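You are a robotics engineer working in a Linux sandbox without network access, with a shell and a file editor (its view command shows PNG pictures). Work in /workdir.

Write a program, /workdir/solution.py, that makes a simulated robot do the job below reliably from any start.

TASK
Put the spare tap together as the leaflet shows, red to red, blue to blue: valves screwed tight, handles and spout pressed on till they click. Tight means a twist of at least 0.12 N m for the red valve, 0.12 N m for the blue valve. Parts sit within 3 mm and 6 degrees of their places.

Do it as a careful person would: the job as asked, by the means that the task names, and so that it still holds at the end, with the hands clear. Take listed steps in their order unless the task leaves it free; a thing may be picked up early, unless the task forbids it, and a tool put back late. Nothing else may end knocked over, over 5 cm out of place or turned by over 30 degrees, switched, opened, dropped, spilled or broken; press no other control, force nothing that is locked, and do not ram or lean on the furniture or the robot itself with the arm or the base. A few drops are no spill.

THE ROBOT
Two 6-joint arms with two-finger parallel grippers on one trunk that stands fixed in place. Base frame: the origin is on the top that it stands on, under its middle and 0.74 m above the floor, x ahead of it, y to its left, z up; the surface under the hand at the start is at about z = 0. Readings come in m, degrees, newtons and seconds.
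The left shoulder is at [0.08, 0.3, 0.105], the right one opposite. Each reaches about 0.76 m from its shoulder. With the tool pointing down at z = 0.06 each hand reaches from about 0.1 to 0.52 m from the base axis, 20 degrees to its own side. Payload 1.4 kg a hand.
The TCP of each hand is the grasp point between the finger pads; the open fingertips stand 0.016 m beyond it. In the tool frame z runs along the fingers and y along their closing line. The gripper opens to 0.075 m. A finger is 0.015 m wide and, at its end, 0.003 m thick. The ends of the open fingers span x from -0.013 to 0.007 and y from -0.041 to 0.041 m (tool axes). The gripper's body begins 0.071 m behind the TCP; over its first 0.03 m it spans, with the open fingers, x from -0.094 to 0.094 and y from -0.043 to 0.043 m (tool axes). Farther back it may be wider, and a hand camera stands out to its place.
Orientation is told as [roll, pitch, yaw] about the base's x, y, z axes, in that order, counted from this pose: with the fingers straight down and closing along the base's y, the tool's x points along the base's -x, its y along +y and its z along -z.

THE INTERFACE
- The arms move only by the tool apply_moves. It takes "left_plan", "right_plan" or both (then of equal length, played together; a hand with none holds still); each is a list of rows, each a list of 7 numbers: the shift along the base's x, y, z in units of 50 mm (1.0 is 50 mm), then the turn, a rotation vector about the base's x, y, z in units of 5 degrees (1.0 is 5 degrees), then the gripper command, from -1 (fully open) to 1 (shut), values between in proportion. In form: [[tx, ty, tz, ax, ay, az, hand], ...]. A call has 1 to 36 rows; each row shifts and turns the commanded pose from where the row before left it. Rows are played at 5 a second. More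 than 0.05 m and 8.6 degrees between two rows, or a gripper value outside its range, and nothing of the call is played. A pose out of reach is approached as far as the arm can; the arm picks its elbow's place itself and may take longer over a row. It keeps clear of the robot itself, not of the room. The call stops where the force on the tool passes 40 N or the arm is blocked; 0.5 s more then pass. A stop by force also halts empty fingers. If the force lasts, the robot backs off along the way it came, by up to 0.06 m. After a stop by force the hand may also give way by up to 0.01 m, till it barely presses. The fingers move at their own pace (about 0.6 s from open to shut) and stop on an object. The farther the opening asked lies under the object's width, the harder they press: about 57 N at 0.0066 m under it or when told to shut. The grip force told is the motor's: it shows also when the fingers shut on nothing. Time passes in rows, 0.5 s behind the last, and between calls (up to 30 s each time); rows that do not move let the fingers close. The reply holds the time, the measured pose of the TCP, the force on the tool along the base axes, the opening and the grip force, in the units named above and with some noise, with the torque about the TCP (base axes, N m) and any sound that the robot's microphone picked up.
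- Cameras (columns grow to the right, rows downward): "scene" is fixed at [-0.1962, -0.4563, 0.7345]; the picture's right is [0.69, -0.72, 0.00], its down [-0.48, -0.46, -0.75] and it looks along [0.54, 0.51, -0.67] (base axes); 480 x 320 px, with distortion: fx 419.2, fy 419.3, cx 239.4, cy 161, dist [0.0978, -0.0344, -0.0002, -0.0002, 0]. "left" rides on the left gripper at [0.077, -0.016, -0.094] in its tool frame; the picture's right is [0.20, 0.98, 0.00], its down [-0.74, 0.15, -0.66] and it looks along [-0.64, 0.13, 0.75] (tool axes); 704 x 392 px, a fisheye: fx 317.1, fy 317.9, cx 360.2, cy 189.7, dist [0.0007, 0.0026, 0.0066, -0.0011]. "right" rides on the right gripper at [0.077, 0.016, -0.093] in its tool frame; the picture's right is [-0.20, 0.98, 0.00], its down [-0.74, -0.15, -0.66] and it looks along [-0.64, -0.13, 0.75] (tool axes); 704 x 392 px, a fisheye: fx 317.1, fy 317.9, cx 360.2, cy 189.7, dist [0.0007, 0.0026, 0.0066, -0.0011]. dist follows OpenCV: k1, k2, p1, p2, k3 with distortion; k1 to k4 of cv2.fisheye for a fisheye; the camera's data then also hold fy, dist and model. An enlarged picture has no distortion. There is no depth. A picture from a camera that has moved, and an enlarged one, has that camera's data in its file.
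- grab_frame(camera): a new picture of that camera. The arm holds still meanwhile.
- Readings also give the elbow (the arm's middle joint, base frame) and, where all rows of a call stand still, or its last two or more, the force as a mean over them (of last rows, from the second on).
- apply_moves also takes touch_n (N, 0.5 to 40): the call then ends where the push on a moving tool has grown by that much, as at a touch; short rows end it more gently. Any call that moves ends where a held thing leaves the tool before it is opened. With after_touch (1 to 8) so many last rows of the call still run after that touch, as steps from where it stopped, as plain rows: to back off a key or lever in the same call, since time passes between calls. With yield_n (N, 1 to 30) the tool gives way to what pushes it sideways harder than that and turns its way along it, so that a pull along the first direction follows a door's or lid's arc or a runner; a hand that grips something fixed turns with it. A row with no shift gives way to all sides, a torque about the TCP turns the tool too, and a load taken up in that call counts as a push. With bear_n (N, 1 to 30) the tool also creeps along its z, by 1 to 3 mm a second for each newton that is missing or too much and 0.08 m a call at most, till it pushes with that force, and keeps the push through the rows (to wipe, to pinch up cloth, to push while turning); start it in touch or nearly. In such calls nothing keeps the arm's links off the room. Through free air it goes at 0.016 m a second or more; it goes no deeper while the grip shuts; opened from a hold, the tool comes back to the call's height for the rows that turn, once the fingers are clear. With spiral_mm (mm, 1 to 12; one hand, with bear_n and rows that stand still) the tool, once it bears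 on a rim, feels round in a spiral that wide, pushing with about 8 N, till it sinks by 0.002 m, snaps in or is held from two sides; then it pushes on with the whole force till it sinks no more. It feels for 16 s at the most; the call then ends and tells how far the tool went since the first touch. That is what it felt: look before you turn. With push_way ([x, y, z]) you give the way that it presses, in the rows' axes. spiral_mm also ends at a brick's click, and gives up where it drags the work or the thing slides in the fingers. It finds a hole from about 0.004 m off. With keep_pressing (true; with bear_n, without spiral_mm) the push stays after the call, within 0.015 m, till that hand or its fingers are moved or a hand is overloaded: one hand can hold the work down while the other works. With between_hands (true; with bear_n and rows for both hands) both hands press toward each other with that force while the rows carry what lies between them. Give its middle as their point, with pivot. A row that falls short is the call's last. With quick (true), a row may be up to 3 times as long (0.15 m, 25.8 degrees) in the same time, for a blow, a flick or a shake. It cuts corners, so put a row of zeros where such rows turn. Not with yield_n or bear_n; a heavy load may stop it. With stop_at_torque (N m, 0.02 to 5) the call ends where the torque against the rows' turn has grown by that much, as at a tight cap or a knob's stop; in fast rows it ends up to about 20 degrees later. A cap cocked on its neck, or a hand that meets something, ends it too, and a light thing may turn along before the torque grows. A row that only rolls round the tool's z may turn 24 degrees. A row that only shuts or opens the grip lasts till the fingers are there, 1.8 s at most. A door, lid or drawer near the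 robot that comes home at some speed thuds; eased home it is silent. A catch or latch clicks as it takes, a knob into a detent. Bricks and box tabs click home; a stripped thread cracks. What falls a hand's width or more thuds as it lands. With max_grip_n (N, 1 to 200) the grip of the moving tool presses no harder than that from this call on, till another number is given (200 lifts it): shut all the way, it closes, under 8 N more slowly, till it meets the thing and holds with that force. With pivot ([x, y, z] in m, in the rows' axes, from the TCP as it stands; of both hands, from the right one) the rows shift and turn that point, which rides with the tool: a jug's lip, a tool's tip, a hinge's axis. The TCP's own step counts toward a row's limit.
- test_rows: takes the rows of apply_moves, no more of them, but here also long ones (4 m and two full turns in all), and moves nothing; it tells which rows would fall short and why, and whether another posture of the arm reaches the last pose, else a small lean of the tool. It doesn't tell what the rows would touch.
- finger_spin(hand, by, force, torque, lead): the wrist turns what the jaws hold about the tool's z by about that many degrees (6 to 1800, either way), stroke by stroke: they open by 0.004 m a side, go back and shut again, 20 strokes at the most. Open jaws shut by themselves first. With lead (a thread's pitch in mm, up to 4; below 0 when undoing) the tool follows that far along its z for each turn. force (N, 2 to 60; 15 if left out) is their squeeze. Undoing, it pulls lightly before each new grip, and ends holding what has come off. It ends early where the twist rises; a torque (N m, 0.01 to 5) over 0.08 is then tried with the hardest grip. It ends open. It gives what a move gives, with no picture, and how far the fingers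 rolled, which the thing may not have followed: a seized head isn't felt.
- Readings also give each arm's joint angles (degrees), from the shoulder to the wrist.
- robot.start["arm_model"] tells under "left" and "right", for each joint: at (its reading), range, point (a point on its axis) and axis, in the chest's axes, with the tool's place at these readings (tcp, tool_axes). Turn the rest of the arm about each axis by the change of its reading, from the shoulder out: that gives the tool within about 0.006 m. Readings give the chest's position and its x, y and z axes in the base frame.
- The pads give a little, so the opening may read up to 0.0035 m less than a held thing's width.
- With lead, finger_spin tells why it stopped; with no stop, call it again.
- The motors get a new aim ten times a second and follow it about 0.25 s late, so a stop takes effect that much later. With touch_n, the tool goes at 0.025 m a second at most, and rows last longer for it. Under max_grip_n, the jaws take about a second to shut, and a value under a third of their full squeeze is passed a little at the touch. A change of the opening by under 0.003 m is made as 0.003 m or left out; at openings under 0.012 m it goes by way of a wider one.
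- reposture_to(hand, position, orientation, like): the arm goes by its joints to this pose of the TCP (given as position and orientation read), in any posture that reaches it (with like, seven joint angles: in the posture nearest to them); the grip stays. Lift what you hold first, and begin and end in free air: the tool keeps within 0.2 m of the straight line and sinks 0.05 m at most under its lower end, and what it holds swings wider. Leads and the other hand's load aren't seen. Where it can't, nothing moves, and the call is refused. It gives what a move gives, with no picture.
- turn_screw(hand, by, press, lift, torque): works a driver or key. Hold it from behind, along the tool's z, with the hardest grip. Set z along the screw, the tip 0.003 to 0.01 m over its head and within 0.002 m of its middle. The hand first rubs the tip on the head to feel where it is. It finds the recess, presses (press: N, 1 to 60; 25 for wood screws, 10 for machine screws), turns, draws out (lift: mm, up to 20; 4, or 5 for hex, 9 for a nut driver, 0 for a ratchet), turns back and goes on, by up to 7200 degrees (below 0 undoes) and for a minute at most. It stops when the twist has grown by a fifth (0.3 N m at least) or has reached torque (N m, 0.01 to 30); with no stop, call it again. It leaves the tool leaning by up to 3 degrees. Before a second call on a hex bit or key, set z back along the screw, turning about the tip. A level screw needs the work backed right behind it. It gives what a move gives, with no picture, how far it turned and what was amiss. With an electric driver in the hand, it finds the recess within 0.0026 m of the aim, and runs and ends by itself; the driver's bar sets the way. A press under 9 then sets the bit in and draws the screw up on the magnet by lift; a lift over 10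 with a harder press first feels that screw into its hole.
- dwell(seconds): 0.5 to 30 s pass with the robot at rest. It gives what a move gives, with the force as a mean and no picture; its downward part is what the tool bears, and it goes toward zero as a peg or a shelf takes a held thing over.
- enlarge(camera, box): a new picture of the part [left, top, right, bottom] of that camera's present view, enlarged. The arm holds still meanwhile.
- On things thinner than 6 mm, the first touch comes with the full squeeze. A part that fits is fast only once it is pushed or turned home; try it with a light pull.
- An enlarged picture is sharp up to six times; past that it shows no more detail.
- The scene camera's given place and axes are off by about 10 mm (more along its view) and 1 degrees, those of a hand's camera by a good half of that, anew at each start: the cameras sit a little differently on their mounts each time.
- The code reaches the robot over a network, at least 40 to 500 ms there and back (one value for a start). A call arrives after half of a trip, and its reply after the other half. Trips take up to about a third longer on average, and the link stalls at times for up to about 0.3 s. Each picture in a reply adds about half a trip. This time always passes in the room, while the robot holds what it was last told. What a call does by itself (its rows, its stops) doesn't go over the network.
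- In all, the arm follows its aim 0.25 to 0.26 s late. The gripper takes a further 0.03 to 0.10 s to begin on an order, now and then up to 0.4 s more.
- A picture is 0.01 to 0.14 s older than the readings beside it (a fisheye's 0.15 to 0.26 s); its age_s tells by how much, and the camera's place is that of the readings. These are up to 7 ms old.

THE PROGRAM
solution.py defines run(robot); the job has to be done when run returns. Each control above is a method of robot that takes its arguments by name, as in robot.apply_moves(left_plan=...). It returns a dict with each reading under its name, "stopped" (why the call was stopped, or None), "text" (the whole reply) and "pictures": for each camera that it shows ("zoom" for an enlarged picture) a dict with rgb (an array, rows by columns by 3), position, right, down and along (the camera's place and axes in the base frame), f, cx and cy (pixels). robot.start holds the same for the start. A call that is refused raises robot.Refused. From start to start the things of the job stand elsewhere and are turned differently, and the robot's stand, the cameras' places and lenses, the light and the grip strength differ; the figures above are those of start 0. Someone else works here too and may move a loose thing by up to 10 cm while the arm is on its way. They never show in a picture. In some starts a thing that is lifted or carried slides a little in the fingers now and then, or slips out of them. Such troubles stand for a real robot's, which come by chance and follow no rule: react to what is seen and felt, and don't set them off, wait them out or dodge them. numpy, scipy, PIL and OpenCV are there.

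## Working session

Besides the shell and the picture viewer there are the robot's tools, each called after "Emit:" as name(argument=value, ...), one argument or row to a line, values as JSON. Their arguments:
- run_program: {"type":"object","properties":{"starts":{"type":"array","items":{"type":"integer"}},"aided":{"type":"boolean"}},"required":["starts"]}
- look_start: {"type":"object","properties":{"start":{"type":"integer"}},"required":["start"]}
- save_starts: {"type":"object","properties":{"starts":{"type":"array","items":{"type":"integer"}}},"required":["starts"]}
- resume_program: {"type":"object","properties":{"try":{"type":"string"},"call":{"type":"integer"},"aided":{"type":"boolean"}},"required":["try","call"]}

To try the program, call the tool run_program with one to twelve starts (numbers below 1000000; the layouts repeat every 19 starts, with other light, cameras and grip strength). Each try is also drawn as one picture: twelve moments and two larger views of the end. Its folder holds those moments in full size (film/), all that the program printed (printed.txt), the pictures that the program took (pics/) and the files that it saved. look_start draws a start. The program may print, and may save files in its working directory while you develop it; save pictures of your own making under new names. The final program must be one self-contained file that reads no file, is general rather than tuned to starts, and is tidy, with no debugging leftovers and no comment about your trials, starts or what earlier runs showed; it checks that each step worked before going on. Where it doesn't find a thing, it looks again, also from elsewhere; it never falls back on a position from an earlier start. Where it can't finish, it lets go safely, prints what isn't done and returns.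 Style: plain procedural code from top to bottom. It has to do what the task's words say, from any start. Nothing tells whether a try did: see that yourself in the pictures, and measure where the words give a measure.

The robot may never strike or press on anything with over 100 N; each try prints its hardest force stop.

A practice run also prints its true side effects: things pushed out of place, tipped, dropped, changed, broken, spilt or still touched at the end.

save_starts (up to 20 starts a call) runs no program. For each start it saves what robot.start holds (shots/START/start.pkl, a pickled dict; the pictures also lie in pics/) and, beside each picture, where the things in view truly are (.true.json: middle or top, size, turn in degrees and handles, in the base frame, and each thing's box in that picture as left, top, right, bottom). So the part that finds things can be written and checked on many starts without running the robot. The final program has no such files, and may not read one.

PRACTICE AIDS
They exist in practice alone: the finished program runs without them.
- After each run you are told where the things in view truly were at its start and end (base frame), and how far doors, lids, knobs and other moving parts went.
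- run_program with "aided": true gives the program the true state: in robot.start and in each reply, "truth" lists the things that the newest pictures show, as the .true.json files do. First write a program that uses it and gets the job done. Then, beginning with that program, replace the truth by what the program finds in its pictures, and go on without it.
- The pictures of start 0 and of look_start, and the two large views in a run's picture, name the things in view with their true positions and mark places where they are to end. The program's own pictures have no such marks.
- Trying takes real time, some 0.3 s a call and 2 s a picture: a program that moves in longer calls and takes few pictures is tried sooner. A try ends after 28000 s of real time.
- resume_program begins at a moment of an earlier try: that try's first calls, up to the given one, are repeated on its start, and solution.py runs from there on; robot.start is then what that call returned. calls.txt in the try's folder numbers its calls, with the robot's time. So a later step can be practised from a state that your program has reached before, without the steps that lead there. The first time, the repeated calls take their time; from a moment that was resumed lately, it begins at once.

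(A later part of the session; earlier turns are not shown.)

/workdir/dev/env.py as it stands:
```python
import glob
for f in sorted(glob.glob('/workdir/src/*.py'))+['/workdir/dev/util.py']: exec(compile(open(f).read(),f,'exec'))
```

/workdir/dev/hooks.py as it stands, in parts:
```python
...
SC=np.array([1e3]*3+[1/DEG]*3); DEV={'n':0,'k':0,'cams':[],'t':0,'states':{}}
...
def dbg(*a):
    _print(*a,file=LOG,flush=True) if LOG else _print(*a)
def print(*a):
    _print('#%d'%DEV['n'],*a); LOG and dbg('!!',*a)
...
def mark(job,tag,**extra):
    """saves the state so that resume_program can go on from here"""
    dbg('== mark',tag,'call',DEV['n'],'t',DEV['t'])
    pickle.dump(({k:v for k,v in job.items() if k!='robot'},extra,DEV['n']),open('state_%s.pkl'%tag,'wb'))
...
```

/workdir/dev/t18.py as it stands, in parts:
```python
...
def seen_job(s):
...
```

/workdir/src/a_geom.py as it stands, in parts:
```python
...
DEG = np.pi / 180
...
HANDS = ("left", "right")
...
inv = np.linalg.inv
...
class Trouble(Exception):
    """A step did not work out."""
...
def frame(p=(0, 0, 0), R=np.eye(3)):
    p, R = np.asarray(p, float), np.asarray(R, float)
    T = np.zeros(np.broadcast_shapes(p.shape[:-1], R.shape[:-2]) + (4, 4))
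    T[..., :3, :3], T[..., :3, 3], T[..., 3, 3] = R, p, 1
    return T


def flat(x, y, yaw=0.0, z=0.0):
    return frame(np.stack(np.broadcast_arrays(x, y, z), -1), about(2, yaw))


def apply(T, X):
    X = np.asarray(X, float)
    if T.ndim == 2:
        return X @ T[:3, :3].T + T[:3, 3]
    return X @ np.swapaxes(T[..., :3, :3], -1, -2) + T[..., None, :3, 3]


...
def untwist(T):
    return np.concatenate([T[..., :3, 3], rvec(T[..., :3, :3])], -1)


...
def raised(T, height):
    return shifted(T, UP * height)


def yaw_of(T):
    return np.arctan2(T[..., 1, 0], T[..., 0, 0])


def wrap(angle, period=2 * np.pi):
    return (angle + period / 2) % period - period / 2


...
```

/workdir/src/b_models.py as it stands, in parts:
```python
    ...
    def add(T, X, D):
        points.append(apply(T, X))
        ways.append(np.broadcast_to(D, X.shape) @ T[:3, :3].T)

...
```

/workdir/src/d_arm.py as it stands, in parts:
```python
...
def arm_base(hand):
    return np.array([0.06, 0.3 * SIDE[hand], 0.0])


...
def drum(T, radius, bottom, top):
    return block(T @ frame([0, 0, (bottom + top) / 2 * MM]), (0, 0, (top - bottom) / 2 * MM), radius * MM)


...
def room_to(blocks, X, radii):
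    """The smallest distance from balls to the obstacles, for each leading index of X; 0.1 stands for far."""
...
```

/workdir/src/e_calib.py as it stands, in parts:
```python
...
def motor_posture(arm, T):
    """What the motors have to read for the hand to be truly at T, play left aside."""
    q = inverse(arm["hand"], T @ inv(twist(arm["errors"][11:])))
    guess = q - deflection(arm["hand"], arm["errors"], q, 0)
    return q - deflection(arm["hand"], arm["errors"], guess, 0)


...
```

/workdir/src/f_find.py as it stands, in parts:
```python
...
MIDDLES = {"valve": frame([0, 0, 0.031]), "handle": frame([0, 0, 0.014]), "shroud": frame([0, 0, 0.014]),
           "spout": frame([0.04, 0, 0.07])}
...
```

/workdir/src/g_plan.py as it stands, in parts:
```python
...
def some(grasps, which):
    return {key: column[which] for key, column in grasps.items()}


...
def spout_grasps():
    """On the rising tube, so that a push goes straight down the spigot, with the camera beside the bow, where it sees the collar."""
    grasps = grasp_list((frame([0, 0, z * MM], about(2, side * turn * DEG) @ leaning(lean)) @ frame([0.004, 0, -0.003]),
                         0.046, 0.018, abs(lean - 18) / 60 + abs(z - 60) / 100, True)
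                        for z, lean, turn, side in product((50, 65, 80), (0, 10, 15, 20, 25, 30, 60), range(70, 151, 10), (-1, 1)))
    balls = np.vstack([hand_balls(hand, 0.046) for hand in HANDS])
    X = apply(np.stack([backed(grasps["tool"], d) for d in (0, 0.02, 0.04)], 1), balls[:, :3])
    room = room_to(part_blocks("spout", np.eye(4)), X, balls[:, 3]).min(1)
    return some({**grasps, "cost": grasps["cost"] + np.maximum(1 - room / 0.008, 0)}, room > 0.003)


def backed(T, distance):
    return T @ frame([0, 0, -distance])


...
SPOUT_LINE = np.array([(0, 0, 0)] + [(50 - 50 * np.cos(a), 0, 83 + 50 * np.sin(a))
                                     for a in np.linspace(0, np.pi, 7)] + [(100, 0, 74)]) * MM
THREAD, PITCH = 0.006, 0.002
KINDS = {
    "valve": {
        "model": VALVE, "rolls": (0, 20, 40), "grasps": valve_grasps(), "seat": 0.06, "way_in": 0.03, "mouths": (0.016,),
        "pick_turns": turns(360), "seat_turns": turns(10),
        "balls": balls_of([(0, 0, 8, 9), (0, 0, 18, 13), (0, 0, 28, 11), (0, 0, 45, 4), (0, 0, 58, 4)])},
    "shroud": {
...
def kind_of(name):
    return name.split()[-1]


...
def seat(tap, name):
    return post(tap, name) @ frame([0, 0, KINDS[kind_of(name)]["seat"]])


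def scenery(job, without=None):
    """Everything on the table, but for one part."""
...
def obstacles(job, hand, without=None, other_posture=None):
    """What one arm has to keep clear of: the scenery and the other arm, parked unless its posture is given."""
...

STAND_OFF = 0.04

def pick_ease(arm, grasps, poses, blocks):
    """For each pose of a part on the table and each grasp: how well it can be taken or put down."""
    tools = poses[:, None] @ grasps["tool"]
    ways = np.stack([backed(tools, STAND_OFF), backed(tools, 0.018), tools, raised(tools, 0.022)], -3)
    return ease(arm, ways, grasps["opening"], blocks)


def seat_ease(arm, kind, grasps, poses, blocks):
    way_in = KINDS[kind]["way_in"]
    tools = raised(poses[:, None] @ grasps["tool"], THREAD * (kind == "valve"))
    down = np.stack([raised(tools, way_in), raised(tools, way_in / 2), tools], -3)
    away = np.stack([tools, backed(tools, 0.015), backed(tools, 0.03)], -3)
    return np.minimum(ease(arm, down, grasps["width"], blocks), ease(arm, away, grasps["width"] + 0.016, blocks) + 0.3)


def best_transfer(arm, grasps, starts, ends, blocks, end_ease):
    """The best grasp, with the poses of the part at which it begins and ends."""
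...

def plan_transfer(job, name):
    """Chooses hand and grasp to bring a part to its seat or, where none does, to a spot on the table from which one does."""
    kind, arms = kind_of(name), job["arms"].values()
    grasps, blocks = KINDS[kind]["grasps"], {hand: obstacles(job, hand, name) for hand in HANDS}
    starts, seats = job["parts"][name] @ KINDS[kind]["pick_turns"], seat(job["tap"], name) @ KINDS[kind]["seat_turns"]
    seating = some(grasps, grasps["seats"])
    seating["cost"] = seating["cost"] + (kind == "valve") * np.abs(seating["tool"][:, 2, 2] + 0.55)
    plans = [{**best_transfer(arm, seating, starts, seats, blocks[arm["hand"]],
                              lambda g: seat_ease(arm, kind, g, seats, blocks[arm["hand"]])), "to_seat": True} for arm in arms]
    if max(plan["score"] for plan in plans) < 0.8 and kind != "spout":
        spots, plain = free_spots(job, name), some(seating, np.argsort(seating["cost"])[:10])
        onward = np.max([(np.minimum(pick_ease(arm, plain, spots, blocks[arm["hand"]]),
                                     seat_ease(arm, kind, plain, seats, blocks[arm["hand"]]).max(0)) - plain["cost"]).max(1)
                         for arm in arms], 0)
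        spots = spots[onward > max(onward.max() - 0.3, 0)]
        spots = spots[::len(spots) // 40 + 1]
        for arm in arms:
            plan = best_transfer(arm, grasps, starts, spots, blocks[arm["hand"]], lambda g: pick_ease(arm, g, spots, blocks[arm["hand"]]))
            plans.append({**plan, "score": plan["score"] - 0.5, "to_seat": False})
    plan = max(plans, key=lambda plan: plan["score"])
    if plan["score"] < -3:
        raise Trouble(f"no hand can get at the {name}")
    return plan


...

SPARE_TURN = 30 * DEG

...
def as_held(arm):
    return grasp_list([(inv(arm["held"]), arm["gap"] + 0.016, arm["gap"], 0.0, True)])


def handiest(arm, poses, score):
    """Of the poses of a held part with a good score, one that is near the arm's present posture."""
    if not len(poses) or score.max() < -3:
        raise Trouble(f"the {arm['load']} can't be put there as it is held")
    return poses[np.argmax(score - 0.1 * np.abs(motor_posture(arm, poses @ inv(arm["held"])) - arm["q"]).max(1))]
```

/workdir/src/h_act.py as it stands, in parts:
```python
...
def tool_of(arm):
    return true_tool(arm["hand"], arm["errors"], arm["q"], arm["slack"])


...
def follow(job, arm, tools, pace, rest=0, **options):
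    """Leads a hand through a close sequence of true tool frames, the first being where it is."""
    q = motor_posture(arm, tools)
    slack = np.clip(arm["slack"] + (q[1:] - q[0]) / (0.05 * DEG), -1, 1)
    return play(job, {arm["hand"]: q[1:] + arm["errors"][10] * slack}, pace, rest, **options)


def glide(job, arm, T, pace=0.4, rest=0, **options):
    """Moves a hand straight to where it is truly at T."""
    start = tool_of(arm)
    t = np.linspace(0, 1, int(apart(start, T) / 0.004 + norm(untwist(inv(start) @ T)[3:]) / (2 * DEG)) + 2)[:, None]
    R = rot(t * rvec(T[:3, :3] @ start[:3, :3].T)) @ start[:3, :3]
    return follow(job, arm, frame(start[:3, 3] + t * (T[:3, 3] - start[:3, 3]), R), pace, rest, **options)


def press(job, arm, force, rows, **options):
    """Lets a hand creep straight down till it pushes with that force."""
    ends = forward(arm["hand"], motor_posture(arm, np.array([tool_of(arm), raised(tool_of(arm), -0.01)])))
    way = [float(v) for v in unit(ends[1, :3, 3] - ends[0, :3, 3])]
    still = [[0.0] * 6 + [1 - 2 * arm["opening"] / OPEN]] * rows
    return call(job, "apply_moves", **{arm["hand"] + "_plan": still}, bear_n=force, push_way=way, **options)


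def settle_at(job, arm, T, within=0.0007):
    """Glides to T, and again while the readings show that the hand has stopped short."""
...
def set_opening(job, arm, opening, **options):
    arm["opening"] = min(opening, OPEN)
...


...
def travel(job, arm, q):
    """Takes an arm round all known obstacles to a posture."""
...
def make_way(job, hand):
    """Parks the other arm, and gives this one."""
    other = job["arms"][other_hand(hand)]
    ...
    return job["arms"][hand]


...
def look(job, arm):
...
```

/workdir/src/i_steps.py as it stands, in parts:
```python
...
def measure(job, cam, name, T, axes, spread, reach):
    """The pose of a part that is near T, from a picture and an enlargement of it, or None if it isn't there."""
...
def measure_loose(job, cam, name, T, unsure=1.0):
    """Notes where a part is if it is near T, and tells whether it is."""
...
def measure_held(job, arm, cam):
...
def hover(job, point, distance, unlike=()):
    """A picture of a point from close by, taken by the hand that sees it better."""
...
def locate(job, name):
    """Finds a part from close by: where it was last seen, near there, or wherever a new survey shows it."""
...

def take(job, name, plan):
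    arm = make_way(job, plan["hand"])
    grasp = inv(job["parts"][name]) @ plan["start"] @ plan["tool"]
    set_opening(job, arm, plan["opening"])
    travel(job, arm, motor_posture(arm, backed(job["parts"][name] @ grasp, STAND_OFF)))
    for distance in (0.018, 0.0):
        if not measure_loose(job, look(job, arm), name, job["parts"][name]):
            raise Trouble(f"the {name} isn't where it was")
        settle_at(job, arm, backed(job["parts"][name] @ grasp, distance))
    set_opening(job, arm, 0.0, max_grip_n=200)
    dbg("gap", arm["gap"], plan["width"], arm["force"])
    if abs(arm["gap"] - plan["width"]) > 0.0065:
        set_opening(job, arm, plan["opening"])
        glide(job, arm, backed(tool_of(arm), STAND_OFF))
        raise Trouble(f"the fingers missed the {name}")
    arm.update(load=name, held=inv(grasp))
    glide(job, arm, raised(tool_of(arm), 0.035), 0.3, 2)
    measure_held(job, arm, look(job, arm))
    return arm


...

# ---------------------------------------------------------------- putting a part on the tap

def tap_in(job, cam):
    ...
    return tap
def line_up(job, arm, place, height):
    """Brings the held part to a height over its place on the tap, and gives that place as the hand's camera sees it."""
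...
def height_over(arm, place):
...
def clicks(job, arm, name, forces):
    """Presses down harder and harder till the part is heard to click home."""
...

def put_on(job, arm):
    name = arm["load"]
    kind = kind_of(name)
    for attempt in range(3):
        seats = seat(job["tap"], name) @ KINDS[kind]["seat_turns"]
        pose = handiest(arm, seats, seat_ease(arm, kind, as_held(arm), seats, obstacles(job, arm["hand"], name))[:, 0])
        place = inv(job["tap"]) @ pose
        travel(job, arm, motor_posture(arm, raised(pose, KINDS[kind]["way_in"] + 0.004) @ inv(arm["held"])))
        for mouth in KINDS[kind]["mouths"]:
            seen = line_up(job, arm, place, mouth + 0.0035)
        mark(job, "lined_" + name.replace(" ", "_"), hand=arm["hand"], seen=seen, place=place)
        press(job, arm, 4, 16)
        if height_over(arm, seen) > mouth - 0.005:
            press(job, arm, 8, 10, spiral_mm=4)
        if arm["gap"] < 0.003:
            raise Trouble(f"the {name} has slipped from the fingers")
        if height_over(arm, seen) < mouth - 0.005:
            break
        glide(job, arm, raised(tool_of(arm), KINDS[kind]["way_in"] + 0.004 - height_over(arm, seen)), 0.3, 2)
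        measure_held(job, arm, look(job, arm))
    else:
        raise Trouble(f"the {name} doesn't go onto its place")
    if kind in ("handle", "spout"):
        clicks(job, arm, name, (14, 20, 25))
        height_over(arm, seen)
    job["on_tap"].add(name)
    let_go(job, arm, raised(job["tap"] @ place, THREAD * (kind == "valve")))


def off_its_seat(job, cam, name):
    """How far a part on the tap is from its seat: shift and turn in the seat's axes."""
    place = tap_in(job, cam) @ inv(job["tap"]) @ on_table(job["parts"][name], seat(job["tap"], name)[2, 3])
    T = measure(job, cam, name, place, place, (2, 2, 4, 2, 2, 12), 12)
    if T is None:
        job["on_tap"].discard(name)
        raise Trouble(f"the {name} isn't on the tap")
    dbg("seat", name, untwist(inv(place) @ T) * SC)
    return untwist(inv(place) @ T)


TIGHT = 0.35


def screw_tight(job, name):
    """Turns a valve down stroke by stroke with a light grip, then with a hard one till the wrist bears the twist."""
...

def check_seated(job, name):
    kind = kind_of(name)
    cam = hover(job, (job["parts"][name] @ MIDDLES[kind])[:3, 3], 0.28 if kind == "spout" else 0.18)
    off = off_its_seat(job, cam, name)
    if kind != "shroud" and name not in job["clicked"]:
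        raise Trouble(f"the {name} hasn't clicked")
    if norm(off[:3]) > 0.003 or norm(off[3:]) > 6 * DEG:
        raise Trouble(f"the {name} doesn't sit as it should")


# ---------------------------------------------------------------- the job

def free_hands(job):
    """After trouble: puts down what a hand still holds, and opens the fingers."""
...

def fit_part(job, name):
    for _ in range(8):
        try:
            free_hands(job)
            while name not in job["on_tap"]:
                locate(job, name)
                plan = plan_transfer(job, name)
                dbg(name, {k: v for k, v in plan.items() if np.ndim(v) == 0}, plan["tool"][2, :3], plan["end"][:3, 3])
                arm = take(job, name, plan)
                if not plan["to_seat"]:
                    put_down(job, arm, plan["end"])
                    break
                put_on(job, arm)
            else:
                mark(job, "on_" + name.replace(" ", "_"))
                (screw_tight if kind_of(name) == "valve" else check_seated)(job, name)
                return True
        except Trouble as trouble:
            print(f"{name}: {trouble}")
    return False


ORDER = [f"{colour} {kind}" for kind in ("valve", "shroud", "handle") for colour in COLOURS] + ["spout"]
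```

```bash
cd /workdir && python3 - <<'E'
s=open('src/g_plan.py').read()
s=s.replace('''abs(lean - 18) / 60 + abs(z - 60) / 100, True)
                        for z, lean, turn, side in product((50, 65, 80), (0, 10, 15, 20, 25, 30, 60), range(70, 151, 10), (-1, 1)))''',
'''((lean - 15) / 30) ** 2 + abs(z - 55) / 100, True)
                        for z, lean, turn, side in product((35, 50, 65, 80), (0, 10, 20, 25, 30, 40), range(70, 151, 10), (-1, 1)))''')
s=s.replace('STAND_OFF = 0.04','STAND_OFF, LIFT = 0.04, 0.03').replace('tools, raised(tools, 0.022)], -3)','tools, raised(tools, LIFT - 0.004)], -3)')
a=s.index('def plan_transfer'); b=s.index('SPARE_TURN =')
s=s[:a]+'''def plan_seating(job, name, seats):
    """The best hand and grasp to bring a part from where it is to one of these poses on the tap."""
    kind, plans = kind_of(name), []
    for arm in job["arms"].values():
        blocks = obstacles(job, arm["hand"], name)
        plans.append(best_transfer(arm, seating_grasps(kind), job["parts"][name] @ KINDS[kind]["pick_turns"], seats, blocks,
                                   lambda grasps: seat_ease(arm, kind, grasps, seats, blocks)))
    return {**max(plans, key=lambda plan: plan["score"]), "to_seat": True}


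def seating_grasps(kind):
    grasps = some(KINDS[kind]["grasps"], KINDS[kind]["grasps"]["seats"])
    return {**grasps, "cost": grasps["cost"] + (kind == "valve") * np.abs(grasps["tool"][:, 2, 2] + 0.55)}


def plan_relay(job, name, seats):
    """The best hand and grasp to bring a part to a free spot from which it can be seated."""
    kind, spots, plans, onward = kind_of(name), free_spots(job, name), [], []
    blocks = {hand: obstacles(job, hand, name) for hand in HANDS}
    for hand, arm in job["arms"].items():
        grasps = some(seating_grasps(kind), np.argsort(seating_grasps(kind)["cost"])[:400 // len(seats)])
        onward.append((np.minimum(pick_ease(arm, grasps, spots, blocks[hand]), seat_ease(arm, kind, grasps, seats, blocks[hand]).max(0))
                       - grasps["cost"]).max(1))
    onward = np.max(onward, 0)
    spots = spots[onward > max(onward.max() - 0.4, 0)]
    spots = spots[::len(spots) // 40 + 1]
    for hand, arm in job["arms"].items():
        plans.append(best_transfer(arm, KINDS[kind]["grasps"], job["parts"][name] @ KINDS[kind]["pick_turns"], spots, blocks[hand],
                                   lambda grasps: pick_ease(arm, grasps, spots, blocks[hand])))
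    plan = max(plans, key=lambda plan: plan["score"])
    return {**plan, "score": plan["score"] - 0.5, "to_seat": False}


def plan_transfer(job, name):
    """Chooses hand and grasp to bring a part to its seat or, where none does that well, to a better spot first."""
    seats = seat(job["tap"], name) @ KINDS[kind_of(name)]["seat_turns"]
    plan = plan_seating(job, name, seats)
    if plan["score"] < 0.8:
        plan = max(plan, plan_relay(job, name, seats), key=lambda plan: plan["score"])
    if plan["score"] < -3:
        raise Trouble(f"no hand can get at the {name}")
    return plan


def free_spots(job, name):
    """Poses in which a part can be put down on open table; for the spout, turned otherwise in its holder."""
    if name == "spout":
        spots = job["parts"][name] @ flat(0, 0, np.arange(-100, 101, 10) * DEG)
        free = room_to(scenery(job, name), apply(spots, SPOUT_LINE[3:]), 0.014) > 0.01
        return spots[free & np.r_[np.minimum.accumulate(free[10::-1])[::-1], np.minimum.accumulate(free[11:])] | (np.arange(21) == 10)]
    x, y = (v.ravel() for v in np.meshgrid(np.arange(0.12, 0.45, 0.04), np.arange(-0.48, 0.49, 0.04)))
    blocks = scenery(job, name) + [drum(frame(arm_base(hand)), 70, 0, 100) for hand in HANDS]
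    room = room_to(blocks, np.c_[x, y, 0 * x + 0.015][:, None], 0.0)
    free = (room > 0.055) & (np.abs(y - job["tap"][1, 3]) < 0.42)
    x, y, yaw = np.broadcast_arrays(x[free, None], y[free, None], np.arange(0, 360, 30) * DEG)
    return (on_its_side if kind_of(name) == "valve" else flat)(x.ravel(), y.ravel(), yaw.ravel())


'''+s[b:]
s=s.replace('''        spots = job["parts"][name] @ flat(0, 0, np.arange(-100, 101, 10) * DEG)
        free = room_to(scenery(job, name), apply(spots, SPOUT_LINE[3:]), 0.014) > 0.01
        return spots[free & np.r_[np.minimum.accumulate(free[10::-1])[::-1], np.minimum.accumulate(free[11:])] | (np.arange(21) == 10)]
''','''        spots = job["parts"][name] @ flat(0, 0, np.outer((-1, 1), np.arange(0, 101, 10)) * DEG)
        free = room_to(scenery(job, name), apply(spots, SPOUT_LINE[3:]), 0.014) > 0.008
        free[:, 0] = True
        return spots[np.minimum.accumulate(free, 1)]
''')
open('src/g_plan.py','w').write(s)

s=open('src/i_steps.py').read()
a=s.index('def take('); b=s.index('# ---------------------------------------------------------------- putting a part on the tap')
s=s[:a]+'''def grip(job, name, plan):
    """Comes up to a part, looking at it on the way, and shuts the fingers on it."""
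    arm = make_way(job, plan["hand"])
    grasp = inv(job["parts"][name]) @ plan["start"] @ plan["tool"]
    set_opening(job, arm, plan["opening"])
    travel(job, arm, motor_posture(arm, backed(job["parts"][name] @ grasp, STAND_OFF)))
    for distance in (0.018, 0.0):
        if not measure_loose(job, look(job, arm), name, job["parts"][name]):
            raise Trouble(f"the {name} isn't where it was")
        settle_at(job, arm, backed(job["parts"][name] @ grasp, distance))
    set_opening(job, arm, 0.0, max_grip_n=200)
    dbg("gap", arm["gap"], plan["width"], arm["force"])
    if abs(arm["gap"] - plan["width"]) > 0.0065:
        set_opening(job, arm, plan["opening"])
        glide(job, arm, backed(tool_of(arm), STAND_OFF))
        raise Trouble(f"the fingers missed the {name}")
    arm.update(load=name, held=inv(plan["tool"]))
    return arm


def lift(job, arm, height):
    glide(job, arm, raised(tool_of(arm), height), 0.3, 2)
    measure_held(job, arm, look(job, arm))


def let_go(job, arm, pose):
    job["parts"][arm["load"]], arm["load"] = pose, None
    set_opening(job, arm, arm["gap"] + 0.016)
    glide(job, arm, backed(tool_of(arm), 0.035), 0.3, 2)


def put_down(job, arm, pose):
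    spigot = 0.023 * (arm["load"] == "spout")
    travel(job, arm, motor_posture(arm, raised(pose, 0.035) @ inv(arm["held"])))
    measure_held(job, arm, look(job, arm))
    settle_at(job, arm, raised(pose, spigot + 0.007) @ inv(arm["held"]), 0.002)
    press(job, arm, 2, 16 if spigot else 9)
    if spigot and height_over(arm, pose) > 0.012:
        press(job, arm, 4, 10, spiral_mm=6)
    dbg("put down", untwist(inv(pose) @ tool_of(arm) @ arm["held"]) * SC)
    let_go(job, arm, pose)


def turn_in_holder(job, arm, pose):
    spout = tool_of(arm) @ arm["held"]
    turned = spout @ flat(0, 0, np.linspace(0, wrap(yaw_of(pose) - yaw_of(spout)), 30))
    follow(job, arm, turned @ inv(arm["held"]), 0.5, 1)
    let_go(job, arm, turned[-1])


'''+s[b:]
a=s.index('def put_on('); b=s.index('def off_its_seat')
s=s[:a]+'''def sinks(job, arm, seen):
    """Lets the held part down onto its place, feeling for the way in if need be, and tells whether it has gone in."""
    rim = KINDS[kind_of(arm["load"])]["mouths"][-1] - 0.005
    press(job, arm, 4, 16)
    if height_over(arm, seen) > rim:
        press(job, arm, 8, 10, spiral_mm=4)
    if arm["gap"] < 0.003:
        raise Trouble(f"the {arm['load']} has slipped from the fingers")
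    return height_over(arm, seen) < rim


def finish_seating(job, arm, place):
    name = arm["load"]
    if kind_of(name) in ("handle", "spout"):
        clicks(job, arm, name, (14, 20, 25))
        height_over(arm, job["tap"] @ place)
    job["on_tap"].add(name)
    let_go(job, arm, raised(job["tap"] @ place, THREAD * (kind_of(name) == "valve")))


def put_on(job, arm):
    name = arm["load"]
    kind = kind_of(name)
    for _ in range(3):
        seats = seat(job["tap"], name) @ KINDS[kind]["seat_turns"]
        pose = handiest(arm, seats, seat_ease(arm, kind, as_held(arm), seats, obstacles(job, arm["hand"], name))[:, 0])
        place = inv(job["tap"]) @ pose
        travel(job, arm, motor_posture(arm, raised(pose, KINDS[kind]["way_in"] + 0.004) @ inv(arm["held"])))
        for mouth in KINDS[kind]["mouths"]:
            seen = line_up(job, arm, place, mouth + 0.0035)
        mark(job, "lined_" + name.replace(" ", "_"), hand=arm["hand"], seen=seen, place=place)
        if sinks(job, arm, seen):
            return finish_seating(job, arm, place)
        lift(job, arm, KINDS[kind]["way_in"] + 0.004 - height_over(arm, seen))
    raise Trouble(f"the {name} doesn't go onto its place")


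def seat_again(job, name):
    """Takes hold of a part that sits amiss on its place, sets it straight and presses it home."""
    seats = seat(job["tap"], name) @ KINDS[kind_of(name)]["seat_turns"]
    plan = plan_seating(job, name, seats[:1])
    if plan["score"] < -3:
        raise Trouble(f"no hand can get at the {name}")
    arm = grip(job, name, plan)
    cam = look(job, arm)
    tap = tap_in(job, cam)
    measure_held(job, arm, cam)
    seats = tap @ inv(job["tap"]) @ seats
    seen = min(seats, key=lambda T: abs(yaw_of(inv(T) @ tool_of(arm) @ arm["held"])))
    glide(job, arm, raised(seen, height_over(arm, seen)) @ inv(arm["held"]), 0.3, 2)
    sinks(job, arm, seen)
    finish_seating(job, arm, inv(tap) @ seen)


'''+s[b:]
a=s.index('def off_its_seat'); b=s.index('TIGHT = ')
s=s[:a]+'''def off_its_seat(job, cam, name):
    """How far a part on the tap is from its seat: shift and turn in the seat's axes."""
    tap, seats = tap_in(job, cam), seat(job["tap"], name) @ KINDS[kind_of(name)]["seat_turns"]
    place = tap @ inv(job["tap"]) @ min(seats, key=lambda T: abs(yaw_of(inv(T) @ job["parts"][name])))
    for height in (0, 0.008):
        T = measure(job, cam, name, raised(place, height), raised(place, height), (2, 2, 4, 2, 2, 12), 12)
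        if T is not None:
            dbg("seat", name, untwist(inv(place) @ T) * SC)
            job["parts"][name] = job["tap"] @ inv(tap) @ T
            return untwist(inv(place) @ T)
    job["on_tap"].discard(name)
    raise Trouble(f"the {name} isn't on the tap")


'''+s[b:]
a=s.index('def check_seated'); b=s.index('# ---------------------------------------------------------------- the job')
s=s[:a]+'''def sits_right(job, name):
    kind = kind_of(name)
    cam = hover(job, (job["parts"][name] @ MIDDLES[kind])[:3, 3], 0.28 if kind == "spout" else 0.18)
    off = off_its_seat(job, cam, name)
    return (kind == "shroud" or name in job["clicked"]) and np.abs(off[:3]).max() < 0.003 and np.abs(off[3:]).max() < 4.5 * DEG


'''+s[b:]
a=s.index('def fit_part'); b=s.index('ORDER = ')
s=s[:a]+'''def bring(job, name):
    """Brings a part onto the tap, by way of other spots if it has to."""
    for _ in range(3):
        locate(job, name)
        plan = plan_transfer(job, name)
        dbg(name, {k: v for k, v in plan.items() if np.ndim(v) == 0}, plan["tool"][2, :3], plan["end"][:3, 3])
        arm = grip(job, name, plan)
        if name == "spout" and not plan["to_seat"]:
            turn_in_holder(job, arm, plan["end"])
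            continue
        lift(job, arm, LIFT)
        if plan["to_seat"]:
            return put_on(job, arm)
        put_down(job, arm, plan["end"])
    raise Trouble(f"no spot suits the {name}")


def fit_part(job, name):
    """Tries till a part is on the tap as it should be, and tells whether it is."""
    for _ in range(8):
        try:
            free_hands(job)
            if name not in job["on_tap"]:
                bring(job, name)
            mark(job, "on_" + name.replace(" ", "_"))
            if kind_of(name) == "valve":
                screw_tight(job, name)
                return True
            if sits_right(job, name):
                return True
            print(f"{name}: it doesn't sit right yet")
            seat_again(job, name)
        except Trouble as trouble:
            print(f"{name}: {trouble}")
    return False


'''+s[b:]
open('src/i_steps.py','w').write(s)
E
cat > dev/t27.py <<'E'
exec(open('/workdir/dev/t18.py').read().split("if __name__")[0])
for s in range(19):
    job=seen_job(s)
    if 'spout' not in job['parts']: continue
    for n in ORDER[:-1]: job['parts'][n]=seat(job['tap'],n)
    h=job['things']['holder']; sp=job['parts']['spout']; o=[]; t=time.time()
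    for dy in(0,-25,25):
        job['parts']['spout']=flat(*sp[:2,3],wrap(yaw_of(h),np.pi)%np.pi+np.pi/2+dy*DEG-4*DEG,.027); txt=''
        try:
          for k in range(3):
            p=plan_transfer(job,'spout'); G=p['tool']
            txt+='%s z%.0f lean%.0f turn%.0f %.1f'%(p['hand'][0],G[2,3]*1e3,np.arccos(-G[2,2])/DEG,wrap(yaw_of(G)-np.pi)/DEG,p['score'])
            if p['to_seat']: break
            txt+=' >%.0f> '%(wrap(yaw_of(p['end'])-yaw_of(p['start']))/DEG); job['parts']['spout']=p['end']
        except Trouble: txt+='FAIL'
        o.append(txt)
    print(s,o,'%.0fs'%(time.time()-t))
E
python3 dev/t27.py
```

```text
0 ['r z54 lean20 turn120 1.9', 'r z54 lean20 turn120 1.9', 'r z54 lean25 turn90 1.3 >-10> r z54 lean20 turn120 1.6'] 1s
1 ['r z54 lean20 turn130 1.9', 'r z54 lean20 turn130 1.9', 'r z54 lean20 turn120 1.7'] 0s
2 ['l z68 lean0 turn-150 0.5 >-40> l z39 lean25 turn-90 1.0', 'l z54 lean20 turn-100 1.3 >-10> l z39 lean25 turn-90 0.9', 'l z68 lean0 turn-150 0.5 >-60> l z39 lean25 turn-90 0.9'] 2s
4 ['r z54 lean20 turn100 1.4 >-20> l z54 lean20 turn-120 1.7', 'l z54 lean20 turn-110 1.8', 'r z55 lean30 turn80 0.9 >-40> l z54 lean20 turn-120 1.7'] 1s
5 ['r z54 lean20 turn120 1.9', 'r z54 lean20 turn120 1.9', 'r z54 lean20 turn120 1.6'] 0s
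6 ['l z54 lean20 turn-120 1.9', 'l z54 lean20 turn-110 1.9', 'r z54 lean25 turn130 1.6'] 0s
7 ['r z54 lean20 turn110 1.9', 'r z54 lean20 turn120 1.9', 'l z70 lean40 turn-130 1.0'] 0s
8 ['r z54 lean20 turn100 1.6', 'r z54 lean20 turn100 1.9', 'r z69 lean10 turn-140 1.0 >-30> r z54 lean20 turn100 1.6'] 1s
9 ['r z55 lean30 turn130 1.4', 'r z55 lean30 turn130 1.4', 'l z68 lean0 turn150 1.0'] 0s
10 ['l z54 lean25 turn-90 1.8', 'l z39 lean25 turn-80 0.9 >20> l z54 lean25 turn-90 1.8', 'l z54 lean20 turn-110 1.8'] 1s
11 ['l z54 lean20 turn-120 1.9', 'l z54 lean25 turn-100 1.7', 'r z54 lean20 turn120 1.7'] 0s
12 ['l z54 lean20 turn-110 1.6', 'l z54 lean25 turn-90 1.8', 'r z54 lean20 turn100 1.3 >-20> l z54 lean20 turn-110 1.6'] 1s
13 ['r z54 lean20 turn120 1.9', 'r z54 lean20 turn120 1.9', 'r z54 lean20 turn100 1.9'] 0s
14 ['r z54 lean20 turn110 1.4 >-10> l z54 lean20 turn-110 1.6', 'l z54 lean20 turn-100 1.8', 'FAIL'] 1s
15 ['l z54 lean20 turn-100 1.9', 'r z55 lean30 turn140 1.4', 'l z54 lean20 turn-120 1.9'] 0s
16 ['l z54 lean20 turn-100 1.8', 'l z39 lean25 turn-90 1.2', 'l z54 lean20 turn-120 1.6'] 0s
17 ['l z54 lean20 turn-110 1.8', 'r z54 lean25 turn130 1.8', 'l z54 lean25 turn-130 1.4'] 0s
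18 ['r z54 lean20 turn110 1.9', 'r z54 lean20 turn110 1.9', 'r z54 lean20 turn110 1.8'] 0s
```

```bash
cd /workdir && wc -l src/*.py && ls dev runs | head -120
```

```text
  139 src/a_geom.py
  113 src/b_models.py
   28 src/b_parts.py
  203 src/c_vision.py
  188 src/d_arm.py
  134 src/e_calib.py
  188 src/f_find.py
  309 src/g_plan.py
  201 src/h_act.py
  476 src/i_steps.py
 1979 total
dev:
base.py
build.sh
cam.py
env.py
exp1.py
exp2.py
exp3.py
exp4.py
exp5.py
exp6.py
exp7.py
fit.py
hooks.py
mini.py
mont.py
old_parts.py
run_survey.py
sheet.py
t1.py
t10.py
t11.py
t12.py
t13.py
t14.py
t15.py
t16.py
t17.py
t18.py
t19.py
t2.py
t20.py
t21.py
t22.py
t23.py
t24.py
t25.py
t26.py
t27.py
t3.py
t4.py
t5.py
t6.py
t7.py
t8.py
t9.py
util.py

runs:
002_start1
003_start1
004_start1
005_start1
006_start1
008_start0
008_start3
008_start4
009_start10
009_start5
009_start7
009_start8
010_start1
010_start11
010_start12
010_start13
010_start14
010_start15
010_start16
010_start17
010_start18
010_start2
010_start6
010_start9
011_start7
012_start7
013_start7
014_start7
015_start7
016_start7
017_start7
017_start8
018_start7
018_start8
```

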